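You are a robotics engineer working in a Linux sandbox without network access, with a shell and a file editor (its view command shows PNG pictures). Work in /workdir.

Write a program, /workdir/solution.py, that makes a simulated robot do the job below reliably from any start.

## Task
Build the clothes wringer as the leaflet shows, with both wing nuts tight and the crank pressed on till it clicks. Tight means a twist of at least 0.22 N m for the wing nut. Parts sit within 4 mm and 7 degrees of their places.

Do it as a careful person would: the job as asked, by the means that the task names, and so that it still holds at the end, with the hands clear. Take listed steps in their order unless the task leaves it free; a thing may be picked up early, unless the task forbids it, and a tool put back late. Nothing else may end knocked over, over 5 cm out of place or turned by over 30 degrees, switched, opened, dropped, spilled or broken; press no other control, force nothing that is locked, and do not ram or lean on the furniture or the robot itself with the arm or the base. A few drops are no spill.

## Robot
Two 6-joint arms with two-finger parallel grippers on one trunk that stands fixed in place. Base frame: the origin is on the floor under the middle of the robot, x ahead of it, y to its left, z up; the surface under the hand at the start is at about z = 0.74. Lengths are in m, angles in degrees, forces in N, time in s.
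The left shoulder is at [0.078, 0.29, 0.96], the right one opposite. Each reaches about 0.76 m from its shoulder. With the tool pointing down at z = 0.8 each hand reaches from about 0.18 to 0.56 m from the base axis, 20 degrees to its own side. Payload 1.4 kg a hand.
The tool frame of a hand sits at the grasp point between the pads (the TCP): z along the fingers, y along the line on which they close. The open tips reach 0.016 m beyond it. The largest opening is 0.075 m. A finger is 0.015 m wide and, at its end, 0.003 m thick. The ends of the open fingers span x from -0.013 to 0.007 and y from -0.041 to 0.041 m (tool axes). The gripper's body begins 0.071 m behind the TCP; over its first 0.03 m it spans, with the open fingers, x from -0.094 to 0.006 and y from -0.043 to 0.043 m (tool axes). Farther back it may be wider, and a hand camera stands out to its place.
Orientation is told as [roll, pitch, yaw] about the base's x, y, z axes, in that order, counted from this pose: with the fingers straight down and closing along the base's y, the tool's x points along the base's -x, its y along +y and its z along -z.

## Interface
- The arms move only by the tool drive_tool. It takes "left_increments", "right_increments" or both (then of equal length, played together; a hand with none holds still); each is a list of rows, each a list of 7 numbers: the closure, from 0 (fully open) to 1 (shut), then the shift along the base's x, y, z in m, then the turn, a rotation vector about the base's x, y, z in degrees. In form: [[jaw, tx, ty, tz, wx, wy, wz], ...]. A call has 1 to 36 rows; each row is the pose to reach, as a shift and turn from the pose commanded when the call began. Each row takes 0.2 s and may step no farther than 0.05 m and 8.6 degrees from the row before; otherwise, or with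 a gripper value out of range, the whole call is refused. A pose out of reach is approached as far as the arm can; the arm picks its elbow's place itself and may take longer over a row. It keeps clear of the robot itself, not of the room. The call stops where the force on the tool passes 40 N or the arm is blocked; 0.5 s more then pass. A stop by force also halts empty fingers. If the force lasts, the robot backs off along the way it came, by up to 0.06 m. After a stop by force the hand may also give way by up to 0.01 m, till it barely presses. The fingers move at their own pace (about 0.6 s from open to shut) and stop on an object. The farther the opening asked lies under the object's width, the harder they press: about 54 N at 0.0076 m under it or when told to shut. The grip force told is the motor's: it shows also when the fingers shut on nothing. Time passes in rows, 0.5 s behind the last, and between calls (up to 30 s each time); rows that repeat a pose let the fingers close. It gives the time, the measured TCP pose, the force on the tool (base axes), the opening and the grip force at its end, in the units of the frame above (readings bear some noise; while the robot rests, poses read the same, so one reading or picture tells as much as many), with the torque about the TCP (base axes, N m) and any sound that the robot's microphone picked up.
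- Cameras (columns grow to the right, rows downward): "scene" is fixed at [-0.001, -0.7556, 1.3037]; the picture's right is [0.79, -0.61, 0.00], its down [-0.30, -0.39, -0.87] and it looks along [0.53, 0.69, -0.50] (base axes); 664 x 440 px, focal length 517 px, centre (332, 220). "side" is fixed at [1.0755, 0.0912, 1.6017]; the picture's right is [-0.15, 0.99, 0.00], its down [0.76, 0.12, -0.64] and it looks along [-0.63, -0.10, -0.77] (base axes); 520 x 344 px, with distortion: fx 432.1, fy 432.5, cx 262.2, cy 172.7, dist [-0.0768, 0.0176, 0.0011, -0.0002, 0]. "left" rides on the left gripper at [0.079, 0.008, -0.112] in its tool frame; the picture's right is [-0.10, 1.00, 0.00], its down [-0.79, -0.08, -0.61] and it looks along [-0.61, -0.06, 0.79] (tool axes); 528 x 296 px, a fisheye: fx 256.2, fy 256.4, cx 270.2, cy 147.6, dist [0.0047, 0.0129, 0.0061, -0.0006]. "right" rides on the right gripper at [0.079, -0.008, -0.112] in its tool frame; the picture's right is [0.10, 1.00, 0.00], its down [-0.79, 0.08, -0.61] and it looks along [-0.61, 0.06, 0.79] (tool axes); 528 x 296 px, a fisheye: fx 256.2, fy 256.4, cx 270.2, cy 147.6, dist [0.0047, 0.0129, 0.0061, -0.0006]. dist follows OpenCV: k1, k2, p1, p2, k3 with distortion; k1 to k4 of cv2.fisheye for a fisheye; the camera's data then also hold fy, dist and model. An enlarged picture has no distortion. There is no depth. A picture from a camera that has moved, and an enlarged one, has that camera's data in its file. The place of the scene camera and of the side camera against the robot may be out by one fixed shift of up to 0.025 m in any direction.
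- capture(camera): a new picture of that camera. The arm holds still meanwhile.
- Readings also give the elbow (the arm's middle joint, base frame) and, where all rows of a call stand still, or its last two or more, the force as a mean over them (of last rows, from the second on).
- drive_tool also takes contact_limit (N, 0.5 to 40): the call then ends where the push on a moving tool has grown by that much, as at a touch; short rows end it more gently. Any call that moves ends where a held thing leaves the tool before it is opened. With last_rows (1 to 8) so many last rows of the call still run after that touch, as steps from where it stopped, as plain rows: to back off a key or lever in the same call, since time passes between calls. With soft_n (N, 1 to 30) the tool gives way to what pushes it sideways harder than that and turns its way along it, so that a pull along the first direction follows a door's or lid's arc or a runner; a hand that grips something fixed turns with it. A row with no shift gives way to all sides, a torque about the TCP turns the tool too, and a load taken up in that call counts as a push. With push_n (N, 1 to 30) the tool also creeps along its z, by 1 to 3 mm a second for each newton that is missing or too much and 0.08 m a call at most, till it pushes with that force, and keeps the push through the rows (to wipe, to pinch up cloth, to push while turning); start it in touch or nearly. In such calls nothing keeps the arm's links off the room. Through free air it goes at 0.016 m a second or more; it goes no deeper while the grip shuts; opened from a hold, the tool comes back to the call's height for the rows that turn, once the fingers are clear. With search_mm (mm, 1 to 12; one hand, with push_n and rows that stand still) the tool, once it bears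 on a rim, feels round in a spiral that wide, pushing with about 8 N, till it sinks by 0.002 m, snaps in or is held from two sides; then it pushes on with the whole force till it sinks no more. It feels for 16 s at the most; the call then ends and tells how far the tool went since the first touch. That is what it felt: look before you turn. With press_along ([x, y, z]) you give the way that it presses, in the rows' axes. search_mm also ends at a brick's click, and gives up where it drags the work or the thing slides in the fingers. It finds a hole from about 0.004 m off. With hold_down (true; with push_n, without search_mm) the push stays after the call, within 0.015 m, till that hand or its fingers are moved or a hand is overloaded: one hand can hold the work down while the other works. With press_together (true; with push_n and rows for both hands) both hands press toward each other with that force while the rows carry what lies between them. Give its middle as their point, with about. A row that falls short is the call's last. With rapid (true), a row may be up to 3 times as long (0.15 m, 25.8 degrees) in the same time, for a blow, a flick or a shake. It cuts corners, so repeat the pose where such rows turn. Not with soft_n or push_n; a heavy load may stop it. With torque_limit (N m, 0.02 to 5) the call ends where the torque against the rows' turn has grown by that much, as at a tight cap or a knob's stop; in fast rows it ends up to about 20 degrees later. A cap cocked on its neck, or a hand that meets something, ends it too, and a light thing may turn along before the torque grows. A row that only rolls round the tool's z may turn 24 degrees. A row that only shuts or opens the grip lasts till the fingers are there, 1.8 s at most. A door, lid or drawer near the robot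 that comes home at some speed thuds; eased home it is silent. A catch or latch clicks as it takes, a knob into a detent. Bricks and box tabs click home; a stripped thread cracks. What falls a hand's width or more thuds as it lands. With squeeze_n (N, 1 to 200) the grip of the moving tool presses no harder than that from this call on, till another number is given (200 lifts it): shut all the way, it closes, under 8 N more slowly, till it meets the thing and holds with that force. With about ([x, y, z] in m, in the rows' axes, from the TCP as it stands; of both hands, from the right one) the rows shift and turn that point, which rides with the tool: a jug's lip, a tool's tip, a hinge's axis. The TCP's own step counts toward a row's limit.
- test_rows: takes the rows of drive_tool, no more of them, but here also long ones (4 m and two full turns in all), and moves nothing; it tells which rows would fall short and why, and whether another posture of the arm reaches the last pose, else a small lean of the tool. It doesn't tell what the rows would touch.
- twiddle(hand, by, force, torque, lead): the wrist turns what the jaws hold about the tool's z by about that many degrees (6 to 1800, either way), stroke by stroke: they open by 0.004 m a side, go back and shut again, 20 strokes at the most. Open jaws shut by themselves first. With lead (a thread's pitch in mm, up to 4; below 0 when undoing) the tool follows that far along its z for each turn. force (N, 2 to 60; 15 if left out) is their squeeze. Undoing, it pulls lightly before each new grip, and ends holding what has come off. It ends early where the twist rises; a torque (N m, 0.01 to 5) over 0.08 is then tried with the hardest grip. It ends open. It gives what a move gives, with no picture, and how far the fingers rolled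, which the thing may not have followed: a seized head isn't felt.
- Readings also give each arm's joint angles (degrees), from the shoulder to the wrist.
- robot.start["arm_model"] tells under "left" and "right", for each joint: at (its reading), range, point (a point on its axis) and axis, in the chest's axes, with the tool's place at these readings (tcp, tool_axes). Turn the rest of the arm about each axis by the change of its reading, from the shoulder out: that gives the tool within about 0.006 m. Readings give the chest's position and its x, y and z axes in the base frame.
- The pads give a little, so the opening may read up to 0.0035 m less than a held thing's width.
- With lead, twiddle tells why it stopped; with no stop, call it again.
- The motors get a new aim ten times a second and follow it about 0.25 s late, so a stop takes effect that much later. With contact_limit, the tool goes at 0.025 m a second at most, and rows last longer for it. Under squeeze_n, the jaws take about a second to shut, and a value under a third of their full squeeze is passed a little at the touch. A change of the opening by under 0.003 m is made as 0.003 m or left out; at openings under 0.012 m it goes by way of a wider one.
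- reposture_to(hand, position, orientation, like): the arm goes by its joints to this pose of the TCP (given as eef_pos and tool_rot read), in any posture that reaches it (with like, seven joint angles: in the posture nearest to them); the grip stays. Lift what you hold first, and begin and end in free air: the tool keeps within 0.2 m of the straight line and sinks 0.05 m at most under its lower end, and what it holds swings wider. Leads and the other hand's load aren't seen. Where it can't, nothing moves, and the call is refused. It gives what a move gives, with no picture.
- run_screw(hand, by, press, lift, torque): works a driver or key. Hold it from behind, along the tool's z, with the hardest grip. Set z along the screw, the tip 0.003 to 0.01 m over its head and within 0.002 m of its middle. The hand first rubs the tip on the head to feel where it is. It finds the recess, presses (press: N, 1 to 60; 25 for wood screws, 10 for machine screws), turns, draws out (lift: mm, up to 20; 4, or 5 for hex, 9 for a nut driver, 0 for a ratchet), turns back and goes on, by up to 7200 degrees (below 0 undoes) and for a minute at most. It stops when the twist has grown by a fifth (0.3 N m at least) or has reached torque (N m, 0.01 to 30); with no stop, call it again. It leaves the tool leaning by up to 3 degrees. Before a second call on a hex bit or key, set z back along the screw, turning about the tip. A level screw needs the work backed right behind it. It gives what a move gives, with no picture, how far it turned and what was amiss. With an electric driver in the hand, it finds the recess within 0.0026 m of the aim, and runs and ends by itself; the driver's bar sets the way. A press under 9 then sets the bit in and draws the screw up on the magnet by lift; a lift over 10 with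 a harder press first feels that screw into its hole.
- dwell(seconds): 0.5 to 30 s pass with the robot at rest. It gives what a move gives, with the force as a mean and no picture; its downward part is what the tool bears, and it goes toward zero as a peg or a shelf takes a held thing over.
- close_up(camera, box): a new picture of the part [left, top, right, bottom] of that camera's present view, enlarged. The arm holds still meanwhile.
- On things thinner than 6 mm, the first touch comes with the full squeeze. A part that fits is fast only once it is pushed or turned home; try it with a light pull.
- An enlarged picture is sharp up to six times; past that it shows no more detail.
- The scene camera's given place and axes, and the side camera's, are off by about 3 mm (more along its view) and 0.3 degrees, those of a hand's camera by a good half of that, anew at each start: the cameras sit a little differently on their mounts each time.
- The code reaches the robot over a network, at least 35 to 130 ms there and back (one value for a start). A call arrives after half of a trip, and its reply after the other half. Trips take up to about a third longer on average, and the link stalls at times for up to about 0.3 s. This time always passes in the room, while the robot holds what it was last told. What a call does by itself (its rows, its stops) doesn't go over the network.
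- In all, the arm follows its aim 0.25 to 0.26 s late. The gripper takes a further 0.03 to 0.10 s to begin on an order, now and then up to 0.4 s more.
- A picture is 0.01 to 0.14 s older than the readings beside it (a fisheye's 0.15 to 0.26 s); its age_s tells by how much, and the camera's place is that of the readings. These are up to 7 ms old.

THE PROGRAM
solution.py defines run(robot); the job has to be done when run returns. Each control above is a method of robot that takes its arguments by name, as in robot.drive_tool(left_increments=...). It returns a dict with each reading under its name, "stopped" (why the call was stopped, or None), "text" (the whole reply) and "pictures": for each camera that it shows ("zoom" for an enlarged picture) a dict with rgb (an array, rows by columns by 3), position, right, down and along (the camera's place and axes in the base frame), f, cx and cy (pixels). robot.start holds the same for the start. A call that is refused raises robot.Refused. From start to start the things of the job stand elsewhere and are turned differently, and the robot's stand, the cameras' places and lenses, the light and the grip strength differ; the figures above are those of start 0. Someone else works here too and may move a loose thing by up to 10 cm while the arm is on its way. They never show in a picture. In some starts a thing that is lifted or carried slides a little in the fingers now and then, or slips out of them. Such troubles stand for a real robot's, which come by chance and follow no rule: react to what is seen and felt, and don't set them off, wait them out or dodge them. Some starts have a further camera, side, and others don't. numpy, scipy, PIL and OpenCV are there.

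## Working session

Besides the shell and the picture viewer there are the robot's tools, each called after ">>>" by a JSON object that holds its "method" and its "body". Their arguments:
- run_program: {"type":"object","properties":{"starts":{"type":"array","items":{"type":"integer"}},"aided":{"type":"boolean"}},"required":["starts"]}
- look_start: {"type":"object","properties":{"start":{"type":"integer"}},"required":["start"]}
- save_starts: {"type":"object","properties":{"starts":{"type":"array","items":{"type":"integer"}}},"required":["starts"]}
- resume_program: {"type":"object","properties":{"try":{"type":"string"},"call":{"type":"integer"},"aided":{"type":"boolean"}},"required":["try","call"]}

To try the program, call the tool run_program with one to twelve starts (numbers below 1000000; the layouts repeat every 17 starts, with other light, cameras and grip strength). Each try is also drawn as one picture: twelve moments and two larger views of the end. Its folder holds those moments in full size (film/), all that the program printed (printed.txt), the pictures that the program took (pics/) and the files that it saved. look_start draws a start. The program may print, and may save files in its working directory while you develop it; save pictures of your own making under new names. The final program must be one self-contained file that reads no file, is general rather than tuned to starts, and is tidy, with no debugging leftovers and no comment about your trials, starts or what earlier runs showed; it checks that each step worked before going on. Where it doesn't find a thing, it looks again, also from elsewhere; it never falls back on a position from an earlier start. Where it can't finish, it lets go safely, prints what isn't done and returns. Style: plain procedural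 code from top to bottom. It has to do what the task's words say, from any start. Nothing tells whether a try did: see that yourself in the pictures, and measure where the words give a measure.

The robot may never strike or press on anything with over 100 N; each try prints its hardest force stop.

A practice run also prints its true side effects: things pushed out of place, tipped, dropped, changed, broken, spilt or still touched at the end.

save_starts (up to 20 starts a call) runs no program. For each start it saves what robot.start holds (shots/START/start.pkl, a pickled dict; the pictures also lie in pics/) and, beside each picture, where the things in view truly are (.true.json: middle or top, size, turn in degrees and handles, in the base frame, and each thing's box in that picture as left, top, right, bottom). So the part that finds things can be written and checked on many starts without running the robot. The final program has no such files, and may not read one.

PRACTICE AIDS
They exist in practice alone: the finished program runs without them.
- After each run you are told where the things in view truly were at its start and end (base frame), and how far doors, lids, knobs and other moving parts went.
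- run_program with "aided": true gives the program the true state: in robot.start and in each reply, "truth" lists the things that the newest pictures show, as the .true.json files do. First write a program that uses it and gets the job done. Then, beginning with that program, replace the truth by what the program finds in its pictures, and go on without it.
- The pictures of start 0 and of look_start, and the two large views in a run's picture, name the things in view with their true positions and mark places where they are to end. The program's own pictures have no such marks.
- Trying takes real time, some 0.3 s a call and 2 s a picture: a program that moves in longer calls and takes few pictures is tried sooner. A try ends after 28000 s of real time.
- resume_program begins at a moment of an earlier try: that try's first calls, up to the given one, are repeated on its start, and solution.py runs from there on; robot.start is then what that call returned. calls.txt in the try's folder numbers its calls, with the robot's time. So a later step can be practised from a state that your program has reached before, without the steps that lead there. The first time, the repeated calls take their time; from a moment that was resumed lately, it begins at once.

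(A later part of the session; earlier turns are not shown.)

```bash
cd /workdir; (for s in 0 6 8 15; do timeout 1500 python3 dev/fake.py $s 0 17 > /tmp/fake_$s.txt 2>&1; done &) ; (for s in 2 7 9; do timeout 1500 python3 dev/fake.py $s 0 17 > /tmp/fake_$s.txt 2>&1; done &) ; cat src/75_grips.py src/80_seats.py src/85_handling.py
```

```text
# ---------------------------------------------------------------- choosing grips
# A grip is the tool's pose in the part's frame. Grips and the postures that they ask for are given
# costs, which grow as reach, room or hold get scarce and are infinite where these are lacking.

PAD_SPOT, TIP_SPOT = np.array([(-1, 0, 7), (1.5, 0, 11.5)]) * MM
PAD = np.array([(x, 0, z) for z in np.arange(15, -10, -2) for x in np.arange(5.5, 0.9 * (z - 16), -2)]) * MM
SLACK = 3 * MM
STROKE = 80


def pinches(kind):
    """The ways to pinch a part, in mm: the closing axis, the width, the points between the pads and a cost."""
    spokes = [rot(Y, angle) @ X for angle in range(0, 180, 15)]
    if 'bearing' in kind:
        height = {'bottom bearing': 20, 'tall bearing': 45, 'pinned bearing': 18}[kind]
        levels = [level for level in (3, 8, 14, 22, 31, 37, 42) if level <= height] + [height - 2] * (height < 25)
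        return [(Y, 27, block((-11, -4, 4, 11), (0,), levels), 0), (X, 37.8, block((0,), (-11.6, 11.6), levels[::2]), 2)]
    if 'roller' in kind:
        return [(spoke, 44, block((0,), (-20, 0, 20), (0,)) + out * np.cross(spoke, Y), 0) for spoke in spokes for out in (-4, 4)]
    if kind == 'spring':
        return [(rot(X, 90) @ spoke, 16.6, block((0,), (0,), (4, 10, 20.6, 26.6)), 0) for spoke in spokes]
    if kind in PLANKS:
        width, thickness = (56, 12) if kind == 'bridge' else (46, 10)
        inward, middle = width / 2 - 13, (thickness / 2,)
        return [(X, width, block((0,), (-132, -120, -90, -60, -30, 0, 30, 60, 90, 120, 132), (thickness - 3,)), 0),
                (Z, thickness, block((-inward, inward), (-80, -40, 0, 40, 80), middle), 0),
                (Z, thickness, block((-17, -13, 13, 17), (-131, -125, 125, 131), middle), 0)]
    if kind == 'wing nut':
        return [(X, 35.5, block((0,), (0,), (13, 16)), 0), (Y, 4, block((-13.5, 13.5), (0,), (15, 18)), 0.5),
                (Y, 15.6, block((0,), (0,), (6, 9)), 0.5)]
    if kind == 'crank':
        return ([(spoke, 21.2, block((0,), (-28, -40), (-54.5,)), spoke[0] ** 2) for spoke in spokes]
                + [(spoke, 21.4, block((0,), (4, 9), (0,)), 0) for spoke in spokes[::2]]
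                + [(Y, 5.7, block((0,), (-2.8,), (-22, -30)), 0), (X, 21, block((0,), (-2.8,), (-18, -30)), 0)])
    return [(X, 0.8, block((-49.6, 49.6), (-60, -40, -20, 0, 20, 40, 60), (13, 16)), 0)]


@cache
def grips_of(kind):
    """All grips on a kind of part, with their widths and costs."""
    model = MODELS[kind]
    solid = make_model([corners / MM for corners in model.pieces], 9)
    rows = []
    for axis, width, points, cost in pinches(kind):
        first = unit(np.cross(axis, Y if abs(axis[1]) < 0.5 and kind != 'spring' else Z))
        rotations = [rot(axis, angle) @ np.column_stack([np.cross(side * axis, first), side * axis, first])
                     for side in (1, -1) for angle in range(0, 360, 10)]
        spots = [PAD_SPOT] + (kind in ('wing nut', 'spring')) * [TIP_SPOT]
        poses = np.array([pose(point * MM - rotation @ spot, rotation) for spot in spots for point in points for rotation in rotations])
        touch = np.minimum(*(distances(solid, apply(poses, PAD + side * (width / 2 - 0.4) * MM * Y), MM) < 0.3 * MM
                             for side in (1, -1)))
        area = 4 * touch.sum(1) + 1e-9
        middle = apply(inverse(poses), model.centre[None])[:, 0] - 4 * touch @ PAD / area[:, None]
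        costs = cost + 50 / area + (np.linalg.norm(middle, axis=1) / (0.02 if 'roller' in kind else 0.08)) ** 2
        free = clearance(gripper(width * MM + 2 * SLACK), poses, [(solid, np.eye(4))], SLACK) > SLACK - MM
        rows += [(place, width * MM, cost) for place, cost, good in zip(poses, costs, free & (area > 25)) if good]
    return SimpleNamespace(**dict(zip(('poses', 'widths', 'costs'), map(np.array, zip(*rows)))))


def some_of(grips, index):
    return SimpleNamespace(poses=grips.poses[index], widths=grips.widths[index], costs=grips.costs[index])


def grip_on(thing):
    """The present grip on a held part, as a set of one."""
    return SimpleNamespace(poses=inverse(thing.pose)[None], widths=np.array([thing.width]), costs=np.zeros(1))


def symmetries(kind):
    """The motions that leave a part the same as far as its use goes."""
    if kind in ('crank', 'grey roller'):
        ends = [np.eye(4)]
    else:
        ends = [np.eye(4), turn(X if kind == 'spring' else Z, 180)]
    if 'roller' in kind or kind == 'spring':
        spins = [turn(Z if kind == 'spring' else Y, angle) for angle in range(0, 360, 15)]
    elif kind == 'wing nut':
        spins = [turn(Z, angle) for angle in range(0, 180, 10)]
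    else:
        spins = [np.eye(4), turn(X, 180)] if kind == 'tall bearing' else [np.eye(4)]
    middle = pose(MODELS[kind].centre * Z * (kind != 'crank'))
    return np.array([middle @ end @ spin @ inverse(middle) for end in ends for spin in spins])


def reach_costs(arm, tools, motions=()):
    """What it costs the arm to reach the tool poses, and these after each of the motions."""
    room = np.min([leeway(postures_for(arm, motion @ tools)) for motion in [np.eye(4), *motions]], axis=0)
    return np.where(room > 2, 8 / (room.clip(2) + 1), np.inf)


def room_costs(tools, widths, obstacles, floor):
    """What the gripper's nearness to the obstacles and the floor costs, with its jaws a little wider than the widths."""
    _, some, back = np.unique(np.column_stack([np.round(tools.reshape(-1, 16), 4) + 0.0, widths]), axis=0,
                              return_index=True, return_inverse=True)
    tools, widths, room = tools[some], widths[some], np.zeros(len(some))
    for width in np.unique(widths):
        index = np.flatnonzero(widths == width)
        parts = gripper(width + 2 * SLACK)
        room[index] = np.minimum(2 * (height_of(parts[:2], tools[index]) - floor) + MM,
                                 (height_of(parts[2:], tools[index]) - cell.table - BOARD) / 2)
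        for movers, share, least in ((parts[:2], 1, 0), (parts[2:], 0.5, 4 * MM), (gripper(width)[:2], 1, 0)):
            index = index[room[index] > 0]
            room[index] = np.minimum(room[index], share * (clearance(movers, tools[index], obstacles, 8 * MM / share + least) - least))
    return np.where(room > 0, 6 * MM / (room.clip(0) + MM), np.inf)[back.ravel()]


def costs_at(arm, grips, places, obstacles, floor, motions=(), extra=0.0):
    """The costs of the grips (rows) on a part at each of the places (columns).

    Without motions to make there, the hand comes along its own axis and leaves upward. Poses that were tried in vain cost more.
    """
    tools = (places[None] @ grips.poses[:, None]).reshape(-1, 4, 4)
    costs = reach_costs(arm, tools, motions or (pose(-0.045 * tools[:, :3, 2]), pose(0.04 * Z)))
    costs += (extra + np.zeros((len(grips.poses), len(places)))).ravel()
    index = np.flatnonzero(costs < np.inf)
    costs[index] += room_costs(tools[index], np.repeat(grips.widths, len(places))[index], obstacles, floor)
    for tried in arm.tried:
        costs[index] += 2 * (np.linalg.norm((tools[index] - tried)[:, :3] * (1, 1, 1, 15), axis=(1, 2)) < 0.6)
    return costs.reshape(len(grips.poses), len(places))


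def obstacles_for(thing):
    return bodies_of(other for other in cell.things if other is not thing and other.holder not in cell.arms) + cell.fixtures


def floor_under(model, place):
    return np.clip(apply(place, model.corners)[:, 2].min(), cell.table, cell.table + BOARD)


def pick_costs(arm, thing, grips):
    place = place_of(thing)
    return grips.costs + costs_at(arm, grips, place[None], obstacles_for(thing), floor_under(thing.model, place))[:, 0]


def seat_costs(arm, thing, grips, seat):
    """For each grip, the least cost of bringing the part to its seat, its pose there and the height at which to let go.

    A nut's cost is the highest along its first stroke.
    """
    options = [(seat.place @ lean @ symmetry, cost, height) for lean, cost, height in seat.releases for symmetry in symmetries(thing.kind)]
    goals, extras, heights = map(np.array, zip(*options))
    costs = np.full((len(grips.poses), len(options)), np.inf)
    way = cell.frame.pose[:3, :3] @ seat.way
    for height in np.unique(heights):
        columns = np.flatnonzero(heights == height)
        rows = np.flatnonzero(costs.min(1) > extras[columns].min() + 2)
        costs[np.ix_(rows, columns)] = costs_at(
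            arm, some_of(grips, rows), shifted(cell.frame.pose @ goals[columns], -height * way), obstacles_for(thing),
            cell.table, [pose(-way * (seat.mouth + 0.015 - height))], extras[columns])
    if thing.kind == 'wing nut':
        costs = np.max([np.roll(costs, angle // 10, axis=1) for angle in range(0, STROKE + 1, 10)], axis=0)
    return costs.min(1), goals[costs.argmin(1)], heights[costs.argmin(1)]


def likely(costs, count):
    """The indices of up to so many of the cheaper entries, varied but with the very cheapest."""
    order = np.argsort(costs)
    order = order[costs[order] < min(costs.min() + 3, 1e3)]
    return order[np.unique((np.linspace(0, 1, count) ** 1.5 * (len(order) - 1)).astype(int))] if len(order) else order


def stages(thing):
    """The poses in which a small part can be set down on the parts board, where it has most room."""
    boards = [other for other in cell.things if other.kind == 'parts board']
    if thing.kind not in SMALL_PARTS or not boards:
        return np.zeros((0, 4, 4))
    spots = apply(boards[0].pose, block((-0.033, -0.015, 0.005, 0.03), np.arange(-0.135, 0.14, 0.015), (BOARD,)))
    room = np.min([distances(model, apply(inverse(place), spots + 0.01 * Z), 0.09) for model, place in parts_known(but=thing)], axis=0)
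    rests = turned([UPRIGHT] + (thing.kind == 'wing nut') * [rot(X, 90)], 0, 360, 30)
    places = []
    while room.max() > 0.028 and len(places) < 4 * len(rests):
        spot = spots[room.argmax()]
        places += [resting(thing.kind, rest, spot, cell.table + BOARD) for rest in rests]
        room[np.linalg.norm(spots - spot, axis=1) < 0.05] = 0
    return np.array(places).reshape(-1, 4, 4)


def meeting_places(thing):
    """The poses in free air in which a part can go from one hand to the other."""
    rolls = range(0, 360, 45) if thing.kind == 'crank' or thing.kind in SMALL_PARTS else (0, 45, -45)
    places = np.array([pose(point, rotation) @ pose(-thing.model.centre)
                       for point in block((0.3, 0.38), (-0.1, 0, 0.1), (cell.table + 0.15, cell.table + 0.27))
                       for rotation in turned([rot(Y, roll) for roll in rolls], 0, 360, 30)])
    return places[clearance([(thing.model, np.eye(4))], places, obstacles_for(thing), 0.04) > 0.035]


def onward_costs(thing, seat):
    """For each arm, what each grip on the part costs from when it is taken until the part is in its seat.

    An arm that can't reach the seat of a large part may still hold the part while the other takes a better grip.
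    """
    grips = grips_of(thing.kind)
    onward = {arm.name: grips.costs + seat_costs(arm, thing, grips, seat)[0] for arm in cell.arms}
    for arm in cell.arms:
        if thing.kind in LARGE_PARTS and onward[arm.name].min() == np.inf:
            index = likely(grips.costs, 40)
            onward[arm.name][index] = grips.costs[index] + ways_by_hand(arm, thing, some_of(grips, index), onward)[0]
    return onward


def ways_by_stage(arm, thing, grips, onward):
    """For each grip, the least cost of setting the part down and taking it anew, and where to do so."""
    places, obstacles, floor = stages(thing), obstacles_for(thing), cell.table + BOARD
    after = np.full(len(places), np.inf)
    for taker in cell.arms if len(places) else ():
        index = likely(onward[taker.name], 150)
        costs = costs_at(taker, some_of(grips_of(thing.kind), index), places, obstacles, floor)
        after = np.vstack([after, costs + onward[taker.name][index, None]]).min(0)
    if not (after < np.inf).any():
        return np.full(len(grips.poses), np.inf), None
    costs = costs_at(arm, grips, places, obstacles, floor, extra=after + 2.5)
    return costs.min(1), places[costs.argmin(1)]


def ways_by_hand(arm, thing, grips, onward):
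    """For each grip, the least cost of passing the part to the other hand, where to do so and that hand's grip."""
    taker, places, obstacles = other_arm(arm), meeting_places(thing), obstacles_for(thing)
    index = likely(onward[taker.name], 60)
    if not len(index):
        return np.full(len(grips.poses), np.inf), None, None
    takes = some_of(grips_of(thing.kind), index)
    given = costs_at(arm, grips, places, obstacles, cell.table + 0.02, extra=5 * (places[:, 2, 3] - cell.table))
    taken = costs_at(taker, takes, places, obstacles, cell.table + 0.02) + onward[taker.name][index, None]
    costs, choices = [], []
    for grip, width, give in zip(grips.poses, grips.widths, given):
        giver = [(model, grip @ pose(-back * Z) @ offset) for model, offset in gripper(width + 0.012) for back in (0, 0.035)]
        room = np.min([clearance(gripper(takes.widths.max() + 0.016), takes.poses @ pose(-back * Z), giver, 0.03)
                       for back in (0, 0.025, 0.05)], axis=0)
        total = give + taken + np.where(room > 5 * MM, 0.03 / room.clip(MM), np.inf)[:, None]
        for _ in range(8):
            j, k = np.unravel_index(total.argmin(), total.shape)
            if total[j, k] == np.inf or arms_pass(arm, places[k] @ grip, places[k] @ takes.poses[j]):
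                break
            total[np.linalg.norm(takes.poses[:, :3, :3] - takes.poses[j, :3, :3], axis=(1, 2)) < 0.5, k] = np.inf
        else:
            total[j, k] = np.inf
        costs.append(total[j, k] + (1 if thing.kind in LARGE_PARTS else 5))
        choices.append((j, k))
    return np.array(costs), places[[k for _, k in choices]], [some_of(takes, [j]) for j, _ in choices]


def arms_pass(arm, tool, other_tool):
    """Whether the wrists and forearms stay clear while the other hand comes along its axis to its pose."""
    ours = arm_bodies(arm, tool, 0.03)
    for back in (0, 0.05):
        theirs = arm_bodies(other_arm(arm), other_tool @ pose(-back * Z), 0.03)
        if min(clearance(a[4:], np.eye(4)[None], b, 0.02)[0] for a, b in ((ours, theirs), (theirs, ours))) < 0.015:
            return False
    return True


def choose_pick(things, seat):
    """The arm, the part and the grip with which the seat is filled at the least cost."""
    options = []
    for thing in things:
        grips, onward = grips_of(thing.kind), onward_costs(thing, seat)
        for arm in cell.arms:
            picks = pick_costs(arm, thing, grips)
            total = picks + onward[arm.name] - grips.costs
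            index = likely(picks, 150)
            if len(index) and total.min() > picks.min() + 6:
                total[index] = np.minimum(total[index], picks[index] + ways_by_stage(arm, thing, some_of(grips, index), onward)[0])
            index = likely(picks, 30)
            if len(index) and total.min() > picks.min() + (5 if thing.kind in LARGE_PARTS else 14):
                total[index] = np.minimum(total[index], picks[index] + ways_by_hand(arm, thing, some_of(grips, index), onward)[0])
            total = np.minimum(total, picks + 100)
            options.append((total.min(), thing, arm, total.argmin()))
    cost, thing, arm, index = min(options, key=lambda option: option[0])
    if cost == np.inf:
        raise RuntimeError(f'no grip on the {seat.kind} is in reach')
    return arm, thing, some_of(grips, [index])


# ---------------------------------------------------------------- where the parts belong, in the frame's axes

def make_seat(kind, point, mouth, heights, cost=0.0, way=-Z, sites=((0, 0, 0),), aim=(1.2, 0.5)):
    """A part's place, given in mm. Coming along the way, the part meets its guides at the mouth's distance from there.

    It may be let go at the heights, each mm of which has a cost; a release is (lean, cost, height). The sites are the points of the part that
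    have to be brought within the aim, across and along the rollers.
    """
    releases = [(np.eye(4), cost * height, height * MM) for height in heights]
    return SimpleNamespace(kind=kind, place=pose(np.array(point) * MM), mouth=mouth * MM, way=way, releases=releases,
                           sites=np.array(sites) * MM, aim=np.array(aim) * MM, part=None, done=False)


def pan_seat():
    seat = make_seat('drip pan', (0, 0, 12.5), 5, (1,), sites=((-50, 95, 0), (-50, -95, 0)), aim=(1.8, 1.8))
    seat.releases += [(about(pose(-0.05 * X), turn(Y, -lean)), lean / 10, MM) for lean in (10, 20, 30)]
    return seat


def leaflet_seats():
    """The seats in the order of the leaflet's steps."""
    ends = (126, -126)
    holes = [(0, y, 0) for y in ends]
    return [
        pan_seat(),
        *(make_seat('bottom bearing', (0, y, 70), 115, range(17, 100, 10), 0.05) for y in ends),
        make_seat('grey roller', (0, 0, 89.2), 108, (1,), sites=holes, aim=(3, 1.5)),
        *(make_seat('tall bearing', (0, y, 90), 95, range(1, 72, 10), 0.05) for y in ends),
        make_seat('cream roller', (0, 0, 134.2), 63, (1,), sites=holes, aim=(3, 1.5)),
        *(make_seat('pinned bearing', (0, y, 135), 50, (12, 18, 24, 30, 36), 0.05) for y in ends),
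        *(make_seat('spring', (0, y, 153), 14, (2, 5, 8, 10), 0.2, aim=(1, 1)) for y in ends),
        make_seat('bridge', (0, 0, 185), 21, (1, 5, 9), 0.2, sites=((-20.7, 126, 0), (20.7, -126, 0)), aim=(0.7, 0.7)),
        *(make_seat('wing nut', (-20.7 * np.sign(y), y, 198), 8, (3.5,), aim=(0.7, 0.7)) for y in ends),
        *(make_seat('feed board', (x, 0, 97), 14.5, (1, 4, 7, 9), 0.2, sites=holes, aim=(1, 1)) for x in (56.5, -56.5)),
        make_seat('crank', (0, -168, 89.2), 23, (6,), way=Y, sites=((0, 18, 0),), aim=(0.8, 0.8)),
    ]


# ---------------------------------------------------------------- taking and passing on

def middle_of(thing):
    return apply(place_of(thing), thing.model.centre)


def lose(thing, why):
    """Gives up on a part's pose, to look for the part anew."""
    cell.last_seen = middle_of(thing)
    forget(thing)
    raise RuntimeError(f'the {thing.kind} {why}')


def find_spin(view, thing):
    """Gives a spring the coil whose spin about its axis fits its close views best."""
    screens = bodies_of(other for other in cell.things if other is not thing)
    thing.spins += [register(view, (coil, place_of(thing)), middle_of(thing), spread_of(4 * MM, 3), screens, 2).score for coil in COILS]
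    thing.model = COILS[np.argmax(2 * thing.spins + np.roll(thing.spins, 1) + np.roll(thing.spins, -1))]


def look_at_grip(arm, thing):
    """Looks at the part where the fingers are, or are going. Tells whether it is there."""
    if thing.kind in SMALL_PARTS:
        view = snap(arm, middle_of(thing), 0.05)
    else:
        view = snap(arm, apply(true_pose(arm), 0.02 * Z), 0.08 if thing.kind == 'crank' else 0.2)
    if thing.kind == 'spring' and thing.holder is None:
        find_spin(view, thing)
    return observe(view, thing)


def open_jaws(arm, tool, width):
    """Opens the jaws beyond a width, as far as they would have room at a pose."""
    opening = width + 2 * SLACK + MM
    while opening < width + 0.022 and clearance(gripper(opening + 3 * MM), tool[None], surroundings(arm))[0] > 2.5 * MM:
        opening += 3 * MM
    set_jaws(arm, opening)


def way_in(arm, tool):
    """The shift, in tool axes, from which the open hand best comes to a pose: in its fingers' plane, with most room."""
    up = unit(tool[2, :3] * (1, 0, 1))
    shifts = [length * way for length in (0.07, 0.05) for way in (-Z, unit(up - Z), up)]
    merits = []
    for shift in shifts:
        postures = postures_for(arm, tool @ pose(np.outer((1, 0.75, 0.5, 0.25), shift)))
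        room = np.minimum(room_along(arm, postures), (0.01, 0.007, 0.004, 0.003))
        merits.append(room.sum() + MM * min(leeway(postures).min() - 2, 0) - 0.3 * MM * len(merits))
    return shifts[np.argmax(merits)]


def take(arm, thing, grip):
    """Brings the open hand to a grip on a part, looking at the part on the way, and shuts it."""
    def tool(share):
        return place_of(thing) @ grip.poses[0] @ pose(share * back)

    width, back = grip.widths[0], -Z
    arm.tried.append(tool(0))
    open_jaws(arm, tool(0), width)
    back = way_in(arm, tool(0))
    travel(arm, tool(1))
    if thing.holder in cell.arms:
        take_up(thing, 1.5 * MM, 1)
    else:
        take_up(thing, 4 * MM, 3 if thing.kind in SMALL_PARTS else (0.5, 0.5, 1.5))
    if not look_at_grip(arm, thing):
        lose(thing, 'is not where it was')
    glide(arm, tool(0.028 / np.linalg.norm(back)), pace=0.012)
    if not look_at_grip(arm, thing):
        lose(thing, 'has gone from where it was')
    glide(arm, tool(0), pace=0.007)
    if gap(true_pose(arm), tool(0))[0] > 1.5 * MM:
        glide(arm, tool(0), pace=0.007)
    shift, spin = difference(inverse(tool(0)) @ true_pose(arm), np.eye(4))
    set_jaws(arm, 0)
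    if not width - 4.5 * MM < arm.width < width + 3 * MM:
        found = arm.width
        let_go(arm, width)
        lose(thing, f'was missed by the fingers, which shut to {found / MM:.0f} mm')
    thing.holder, thing.width, thing.borne = arm, width, 0.0
    thing.pose = inverse(grip.poses[0] @ pose(shift * (1, 0, 1), rot(spin * Y)))


def let_go(arm, width):
    """Opens the jaws and draws the hand back in their plane, by the roomiest of some straight ways, until it is clear."""
    open_jaws(arm, true_pose(arm), width)
    tool = true_pose(arm)
    back, options = -tool[:3, 2], []
    ways = np.array([back, unit(Z + back), Z, unit(Z - X), unit(back - X), -X])
    ways -= np.outer(ways @ tool[:3, 1], tool[:3, 1])
    for way in unit(ways[np.linalg.norm(ways, axis=1) > 0.6]):
        run = pose(np.outer(np.arange(0.008, 0.1, 0.008), way)) @ tool
        postures = postures_for(arm, run)
        room = room_along(arm, postures) + MM * leeway(postures).clip(None, 0)
        for count in range(3, len(run) + 1):
            tightness = ((room[:count] - 5 * MM).clip(None, 0) ** 2).sum() / MM
            options.append((tightness + 8 * max(0.013 - room[count - 1], 0) + 2 * MM * count, run[count - 1]))
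    glide(arm, min(options, key=lambda option: option[0])[1], pace=0.008)


def check_hold(arm, thing):
    """Makes sure that the part is in the hand, and measures how it sits there."""
    if arm.width < max(thing.width - 5 * MM, 0.6 * MM):
        lose(thing, 'has slipped out of the fingers')
    cell.subject = thing
    set_doubt(SUBJECT_ERRORS, spread_of((1.5 * MM, 0.5 * MM, 1.5 * MM), (1, 4, 1), thing.pose[:3, :3].T))
    if not look_at_grip(arm, thing):
        lose(thing, 'is not seen in the hand')


def pick_up(arm, thing, grip):
    park(other_arm(arm))
    take(arm, thing, grip)
    thing.borne = WEIGHTS.get(thing.kind, 0.0)
    glide(arm, shifted(true_pose(arm), 0.04 * Z), pace=0.012)
    check_hold(arm, thing)


def set_down(arm, thing, place):
    park(other_arm(arm))
    travel(arm, shifted(place @ inverse(thing.pose), 0.02 * Z))
    check_hold(arm, thing)
    glide(arm, shifted(place @ inverse(thing.pose), 0.5 * MM * Z), pace=0.005)
    thing.pose, thing.holder = place, None
    let_go(arm, thing.width)


def put_away(arm, thing):
    """Lays a held part down as it hangs, at the nearest free spot of the table."""
    movers, tool = gripper(arm.width + 0.02) + [(thing.model, thing.pose)], true_pose(arm)
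    level = tool[2, 3] - height_of(movers, tool[None])[0] + cell.table + BOARD + 3 * MM
    tools = pose(block(np.arange(0.3, 0.65, 0.04), np.arange(-0.5, 0.5, 0.04), (level,)), tool[:3, :3])
    tools = tools[(leeway(postures_for(arm, tools)) > 3) & (clearance(movers, tools, surroundings(arm), 0.03) > 0.02)]
    for goal in sorted(tools, key=lambda goal: gap(goal, tool)[0])[:5]:
        postures = route(arm, goal)
        if postures is not None:
            travel(arm, goal, postures)
            cell.last_seen = middle_of(thing)
            hand_over(thing, None)
            let_go(arm, thing.width)
            return forget(thing)
    raise RuntimeError(f'there is no place to lay the {thing.kind} down')


def pass_on(arm, thing, place, grip):
    taker, width = other_arm(arm), thing.width
    park(taker)
    travel(arm, place @ inverse(thing.pose))
    check_hold(arm, thing)
    take(taker, thing, grip)
    thing.borne = WEIGHTS.get(thing.kind, 0.0)
    drive(taker, [taker.command])
    let_go(arm, width)
    park(arm)
    check_hold(taker, thing)


def carry_on(thing, seat):
    """Takes a held part one step nearer to its seat: into it, to the other hand, or down for a better grip."""
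    arm, grip = thing.holder, grip_on(thing)
    (direct,), (seat.goal,), (seat.height,) = seat_costs(arm, thing, grip, seat)
    if direct > 6:
        onward = onward_costs(thing, seat)
        (staged,), stage = ways_by_stage(arm, thing, grip, onward)
        (passed,), meeting, takes = ways_by_hand(arm, thing, grip, onward)
        if passed < min(direct - 2, staged):
            return pass_on(arm, thing, meeting[0], takes[0])
        if staged < direct - 2:
            return set_down(arm, thing, stage[0])
    if direct == np.inf:
        return put_away(arm, thing)
    return insert(arm, thing, seat)
```

```bash
cd /workdir; cat src/88_nuts.py src/89_crank.py src/90_fitting.py
```

```text
# ---------------------------------------------------------------- turning the wing nuts
# The studs are out of reach for an upright hand, so a nearly level hand swings about them in quarter turns.
# It holds the nut by the wings' ends and along the wings by turns.

PITCH = MM
TIGHT = 0.37
SWING_OPENING = 0.052


def swing_pose(nut, heading):
    """The tool's pose for holding a nut on its stud, for one heading of the hand or many."""
    return pose(place_of(nut)[:3, 3], rot(Z, heading)) @ tool_pose((2 * MM, 0, 14.5 * MM), 70)


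def heading_of(arm):
    along = true_pose(arm)[:3, 2]
    return np.degrees(np.arctan2(along[1], along[0]))


def swing_end(arm, nut):
    """The heading at which the strokes end, so that they lie in the middle of the hand's room."""
    headings = np.arange(-120, 121, 5)
    tools = swing_pose(nut, headings)
    free = reach_costs(arm, tools, [pose(0.03 * Z)]) < 1.5
    free &= clearance(gripper(SWING_OPENING)[2:], tools, surroundings(arm), 0.02) > 0.012
    if free.sum() < 20:
        raise RuntimeError('there is no room to turn the wing nut')
    return max(headings[free].min(), headings[free].mean() - 50)


def swing(arm, nut, heading, **options):
    start = heading_of(arm)
    return work(arm, swing_pose(nut, np.linspace(start, heading, int(abs(heading - start) / 7.2) + 2))[1:], **options)


def look_at_nut(arm, nut):
    """Measures a nut on its stud, however its wings stand. Tells whether it is there."""
    def evidence(yaw):
        nut.pose = expected @ turn(Z, yaw)
        take_up(nut, 0.4 * MM, (0.5, 0.5, 10))
        return fit_in(view, nut, cell.doubt).evidence

    view, expected = snap(arm, middle_of(nut), 0.045), nut.pose
    observe(view, cell.frame, 6)
    evidence(max(range(-90, 90, 30), key=evidence))
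    return observe(view, nut, 0)


def stroke(arm, nut, end):
    """Grips the nut and turns it toward a heading, in small steps once it bears. Tells whether it got tight."""
    set_jaws(arm, 0)
    start, width, bearing = heading_of(arm), arm.width, False
    for _ in range(25):
        if bearing:
            stopped = swing(arm, nut, heading_of(arm) - 7)
        else:
            stopped = swing(arm, nut, end, torque_limit=0.25)
        twist = arm.torque[2] * (not stopped)
        bearing = stopped or twist > 0.15
        if twist > TIGHT or heading_of(arm) < end + 4 or arm.width < width - 1.2 * MM:
            break
    turned_by = heading_of(arm) - start
    nut.pose = shifted(nut.pose @ turn(Z, turned_by), turned_by / 360 * PITCH * Z)
    set_jaws(arm, SWING_OPENING)
    return twist > TIGHT


def tighten(seat):
    def next_heading():
        return end + 15 + (yaw_of(place_of(nut)) + 3 - end - 15) % 90

    nut, arm = seat.part, cell.arms[int(seat.place[1, 3] < 0)]
    park(other_arm(arm))
    set_jaws(arm, SWING_OPENING)
    end = swing_end(arm, nut)
    travel(arm, shifted(swing_pose(nut, next_heading()), 0.02 * Z))
    look_at_nut(arm, nut)
    glide(arm, swing_pose(nut, next_heading()), pace=0.007)
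    for _ in range(45):
        seen = look_at_nut(arm, nut)
        if abs(next_heading() - heading_of(arm)) > 3:
            swing(arm, nut, next_heading())
        if not seen or stroke(arm, nut, end):
            break
        swing(arm, nut, next_heading())
    else:
        seen = False
    tight = seen and look_at_nut(arm, nut) and nut.pose[2, 3] < seat.place[2, 3] + 2 * MM
    let_go(arm, SWING_OPENING)
    if not tight:
        raise RuntimeError('the wing nut is not tight')


def start_thread(arm, seat, tool):
    """Gives the held nut its first quarter turn. Tells whether it then withstands a light pull."""
    work(arm, [about(cell.frame.pose @ seat.place, turn(Z, -angle)) @ tool for angle in np.linspace(0, STROKE, 13)[1:]])
    height = arm.reading[2, 3]
    drive(arm, [shifted(arm.command, 0.01 * Z)] * 2, 0.004)
    caught = arm.reading[2, 3] < height + 3 * MM
    if caught:
        drive(arm, [shifted(arm.command, -0.008 * Z)], 0.004)
    return caught


# ---------------------------------------------------------------- pressing the crank on
# The right hand's shut fingertips push on the crank's hub while the left hand's hold the frame against them.

FINGERTIPS = np.array([3, 0, 16]) * MM
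HUB_BACK = -5.7 * MM * Y
CHEEK = np.array([0, 134.7, 50]) * MM


def find_shaft(seat):
    """Moves the crank's seat onto the grey roller's axis, which has some play in the frame."""
    arm, roller = cell.arms[1], next(thing for thing in cell.things if thing.kind == 'grey roller')
    park(other_arm(arm))
    roller.pose = pose(89.2 * MM * Z)
    take_up(roller, np.array([1.5, 2.5, 0.7]) * MM, (0.2, 0.01, 0.5))
    tip = in_frame(0, -0.155, 0.09)
    for leans, bearings in (((30, 40, 20), (260, 240, 220)), ((70, 60, 50), (220, 200, 240))):
        if look_from(arm, tip, 0.2, directions(leans, bearings)):
            view = snap(arm, tip, 0.06)
            observe(view, cell.frame, 6)
            observe(view, roller)
    seat.place[[0, 2], 3] = apply(roller.pose, -0.168 * Y)[[0, 2]]
    cell.sounds = ''


def push_pose(arm, point, force):
    """The tool pose, as nearly in line with the force as reach and room allow, with which to push on a point."""
    tools = np.array([tool_pose(point, tilt, yaw_of(cell.frame.pose) - arm.side * yaw, roll) @ pose(-FINGERTIPS)
                      for tilt in range(40, 91, 5) for yaw in range(30, 101, 5) for roll in range(-180, 180, 15)])
    joints = postures_for(arm, tools)
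    room = np.minimum.reduce([leeway(joints), leeway(joints + yielding(arm, joints, point, force)),
                              leeway(postures_for(arm, shifted(tools, -0.03 * unit(force))))])
    merits = 40 * tools[:, :3, 2] @ unit(force) - 30 / room.clip(0.1)
    for index in np.argsort(-merits)[:(room > 3).sum()]:
        if room_along(arm, postures_for(arm, shifted(tools[[index]], -0.015 * unit(force))), 0)[0] > 0.009:
            return tools[index]
    raise RuntimeError(f'the {arm.name} hand has no room to push')


def touch(arm, thing, spot, force):
    """Sets the shut fingertips on a spot of the frame or the subject, ready to push with up to that force."""
    def tool(away):
        return pose(apply(place_of(thing), spot) - away * unit(force), rotation) @ pose(-FINGERTIPS)

    set_jaws(arm, 0)
    rotation = push_pose(arm, apply(place_of(thing), spot), force)[:3, :3]
    travel(arm, tool(0.025))
    for away in (0.012, 0.007, 0.007, 0.007):
        view = snap(arm, apply(place_of(thing), spot), 0.07)
        seen = observe(view, cell.frame, 6)
        if not (seen if thing is cell.frame else observe(view, thing)):
            raise RuntimeError(f'the {thing.kind} is not seen before the fingertips')
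        if gap(true_pose(arm), tool(0.007))[0] < 2 * MM:
            break
        settle(arm, tool(away), unit(force), 0.006)
    work(arm, [tool(0)], 0.004)


def push(arm, force):
    arm.thrusts = [(FINGERTIPS, force)]
    return drive(arm, [arm.command] * 3, 0.008)


def clicked():
    return 'snap' in cell.sounds or 'click' in cell.sounds


def press_crank(seat):
    left, right = cell.arms
    way = cell.frame.pose[:3, 1]
    if not clicked():
        touch(left, cell.frame, CHEEK, -16 * way)
        take_up(seat.part, 1.5 * MM, 3)
        touch(right, seat.part, HUB_BACK, 30 * way)
        for arm, force in [(left, -6), (left, -12)] + [(right, force) for force in range(3, 34, 3)]:
            if push(arm, force * way) or clicked() or np.linalg.norm(arm.force) > 33:
                break
        for arm in (right, left):
            relax(arm)
            glide(arm, shifted(true_pose(arm), 0.03 * arm.side * way), pace=0.008)
    if not clicked():
        raise RuntimeError('the crank did not click')


# ---------------------------------------------------------------- fitting parts into their seats

FASTENERS = {'wing nut': 7 * MM, 'crank': 10 * MM}


def site_points(seat, level):
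    """The seat's sites with the part at that distance from its place."""
    return apply(cell.frame.pose, apply(seat.place, seat.sites) - level * seat.way)


def across(seat, vectors):
    """The two components, in the frame's axes, that lie across the seat's way."""
    return np.delete(vectors, np.abs(seat.way).argmax(), axis=-1)


def vagueness(seat, spread):
    """How large a spread of a site's place is against the seat's aim."""
    axes = cell.frame.pose[:3, :3]
    return (np.sqrt(across(seat, np.diag(axes.T @ spread[:3, :3] @ axes))) / seat.aim).max()


def post_watcher(arm, thing, seat, level, last):
    """Brings the other hand's camera to where it tells most of how the part lies to its seat.

    That hand keeps out of the way of the working hand, which is bound for its last pose. Tells whether it got there.
    """
    watcher, points, screens = other_arm(arm), site_points(seat, level), arm_bodies(arm)
    sides = directions((40, 60, 78), 180 - watcher.side * np.arange(-60, 121, 15))
    avoid = [body for tool in (last, last @ pose(-0.06 * Z), shifted(last, 0.06 * Z)) for body in arm_bodies(arm, tool, 0.06)]
    for distance in np.array([0.22, 0.29]) + 0.4 * np.ptp(points[:, 1]):
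        costs = np.zeros(len(sides))
        for point in points:
            belief = inverse(doubt_against_frame(thing, point) + spread_of(0.7 * MM, 0.3))
            for number, side in enumerate(sides):
                blur = sum(blur_from(points.mean(0) + distance * side, point, body, screens) for body in (cell.frame, thing))
                costs[number] += 25 * np.log(vagueness(seat, inverse(belief + inverse(blur)))) / len(points)
        if look_from(watcher, points.mean(0), distance, sides, costs, avoid):
            return True
    return False


def measure(cameras, thing, seat, level, radius=0.06):
    """Looks at the frame and the part at the seat's sites. Returns the kinds of those that were seen."""
    points = site_points(seat, level)
    seen = set()
    for camera in cameras:
        eye = apply(true_pose(camera), camera.mount[:3, 3])
        screens = bodies_of([cell.frame]) + [body for arm in cell.arms for body in arm_bodies(arm)[:3]]
        shown = [point for point in points if in_lens(camera, point)[1]
                 and screened(screens, eye, point + block((-15, 15), (-15, 15), (5, 20)) * MM).mean() < 0.8]
        close = shown and radius < 0.1 and seat.kind != 'drip pan'
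        for point, reach in [(point, radius) for point in shown] if close else [(points.mean(0), 0.2)]:
            view = snap(camera, point, reach)
            seen |= {body.kind for body, least in ((cell.frame, 6), (thing, 3)) if observe(view, body, least)}
    return seen


def part_at(seat, level):
    """The pose that is aimed at for the part at that distance from its place."""
    return cell.frame.pose @ shifted(seat.goal, seat.aside - level * seat.way)


def offsets(thing, seat, level):
    """How far the part's sites lie from where they are aimed at for a level, in the frame's axes."""
    symmetry = min(symmetries(thing.kind), key=lambda symmetry: gap(seat.place @ symmetry, seat.goal)[1])
    sites = apply(inverse(symmetry), seat.sites)
    return (apply(place_of(thing), sites) - apply(part_at(seat, level), sites)) @ cell.frame.pose[:3, :3]


def level_of(thing, seat):
    """How far the part's hindmost site has still to go."""
    return (-offsets(thing, seat, 0) @ seat.way).max()


def line_up(arm, thing, seat, cameras, level):
    for _ in range(6):
        settle(arm, part_at(seat, level) @ inverse(thing.pose), cell.frame.pose[:3, :3] @ seat.way)
        if thing.kind not in measure(cameras, thing, seat, level):
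            check_hold(arm, thing)
        if (np.abs(across(seat, offsets(thing, seat, level))) < seat.aim).all():
            break


def ease_in(arm, thing, seat, cameras, level):
    """Moves the part on to a level, a large one with a second push if it lags. Tells whether its guides have taken it."""
    way = cell.frame.pose[:3, :3] @ seat.way
    for _ in range(1 + (thing.kind in LARGE_PARTS and thing.kind != 'crank')):
        drive(arm, [shifted(arm.command, (level_of(thing, seat) - level) * way)] * 3, 0.002)
        measure(cameras, thing, seat, level)
        if level_of(thing, seat) < level + 2 * MM:
            break
    if thing.kind == 'wing nut':
        return start_thread(arm, seat, part_at(seat, seat.height) @ inverse(thing.pose))
    if thing.kind == 'crank':
        return slide_on(arm, thing, seat, cameras)
    return level_of(thing, seat) < seat.mouth - 4 * MM


def slide_on(arm, crank, seat, cameras):
    """Pushes the held crank lightly along the shaft. Tells whether it got so far that it will hang there."""
    for force in (1.5, 3, 4.5, 6):
        if level_of(crank, seat) < seat.height:
            break
        arm.thrusts = [(crank.pose[:3, 3], force * cell.frame.pose[:3, 1])]
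        drive(arm, [arm.command] * 3, 0.003)
        measure(cameras, crank, seat, seat.height)
    relax(arm)
    return level_of(crank, seat) < seat.height + 3 * MM


def insert(arm, thing, seat):
    """Lines the held part up before its seat, eases it in as far as the height of its release and lets go.

    If it lands on its guides instead, it is lifted and tried again, aimed a little aside.
    """
    def tool(level):
        return part_at(seat, level) @ inverse(thing.pose)

    park(other_arm(arm))
    seat.aside, hover, entered = np.zeros(3), seat.mouth + 4 * MM, max(seat.height, seat.mouth - 0.01)
    arm.tried.append(tool(seat.height))
    travel(arm, tool(hover + 0.014))
    check_hold(arm, thing)
    seen = measure([arm], thing, seat, hover + 0.014)
    cameras = [other_arm(arm)] * post_watcher(arm, thing, seat, hover + 0.014, tool(seat.height)) + [arm]
    for radius in (0.2, 0.06):
        seen |= measure(cameras[:-1], thing, seat, hover + 0.014, radius)
    if 'frame' not in seen:
        raise RuntimeError('the frame is not seen where it was')
    for attempt in range(5):
        line_up(arm, thing, seat, cameras, hover)
        if ease_in(arm, thing, seat, cameras, entered):
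            break
        miss = offsets(thing, seat, hover).mean(0) * (1 - np.abs(seat.way))
        seat.aside = rot(seat.way, 120) @ seat.aside if attempt else -seat.aim.mean() * unit(miss)
        glide(arm, shifted(true_pose(arm), -0.015 * cell.frame.pose[:3, :3] @ seat.way), pace=0.005)
        check_hold(arm, thing)
    else:
        raise RuntimeError(f'the {thing.kind} does not go in')
    seat.aside = np.zeros(3)
    if seat.height < entered and thing.kind != 'crank':
        glide(arm, tool(seat.height), pace=0.006)
    if thing.borne > 2:
        thing.borne = 0.0
        drive(arm, [arm.command] * 2, 0.004)
    hand_over(thing, cell.frame)
    if thing.kind in FASTENERS:
        seat.goal = pose(seat.place[:3, 3], thing.pose[:3, :3])
    else:
        thing.pose = seat.goal = min(seat.place @ symmetries(thing.kind), key=lambda place: gap(place, seat.goal)[1])
    seat.part = thing
    let_go(arm, thing.width)
    check_seat(seat, cameras)


def sits(seat, cameras):
    """Whether the cameras show the part in its seat; a fastener need only be started."""
    thing, rest = seat.part, FASTENERS.get(seat.kind, 0)
    thing.pose = shifted(seat.goal, -rest / 2 * seat.way)
    take_up(thing, 1.5 * MM + np.abs(seat.way) * rest / 3, (1.5, 1.5, 1.5 + 10 * (thing.kind == 'wing nut')))
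    seen = thing.kind in measure(cameras, thing, seat, rest / 2)
    upright = 'roller' in thing.kind or rest or abs(thing.pose[2, 2]) > np.cos(np.radians(6))
    return (seen and upright and -3 * MM < level_of(thing, seat) < rest + 2.5 * MM
            and np.linalg.norm(across(seat, offsets(thing, seat, 0)), axis=1).max() < 4 * MM)


def check_seat(seat, cameras):
    """Makes sure that the part sits, if need be by looks from elsewhere. If it doesn't, it is a loose part again."""
    def evidence(level):
        thing.pose = shifted(seat.goal, -level * seat.way)
        take_up(thing, 4 * MM, min(8, 0.4 / thing.model.size))
        return sum(fit_in(view, thing, cell.doubt).evidence for view in views)

    if cameras and sits(seat, cameras):
        return
    thing, points, views = seat.part, site_points(seat, 0), []
    arm = cell.arms[int(seat.place[1, 3] < 0)]
    thing.pose = shifted(seat.goal, -seat.mouth * seat.way)
    park(other_arm(arm))
    for leans, bearing in (((50, 60, 40), 65), ((35, 25, 45), 15)):
        if look_from(arm, points.mean(0), 0.24 + 0.4 * np.ptp(points[:, 1]), directions(leans, 180 - arm.side * (bearing + np.array([0, -20, 20])))):
            views.append(snap(arm, site_points(seat, seat.mouth / 2).mean(0), thing.model.size + seat.mouth / 2 + 0.03))
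            observe(views[-1], cell.frame, 6)
            if sits(seat, [arm]):
                return
    evidence(max(np.arange(0, seat.mouth + 0.012, 0.008), key=evidence))
    seat.part = None
    if not sum(observe(view, thing, 8) for view in views):
        lose(thing, 'is not in its seat')
    hand_over(thing, None)
    raise RuntimeError(f'the {thing.kind} sits amiss')
```

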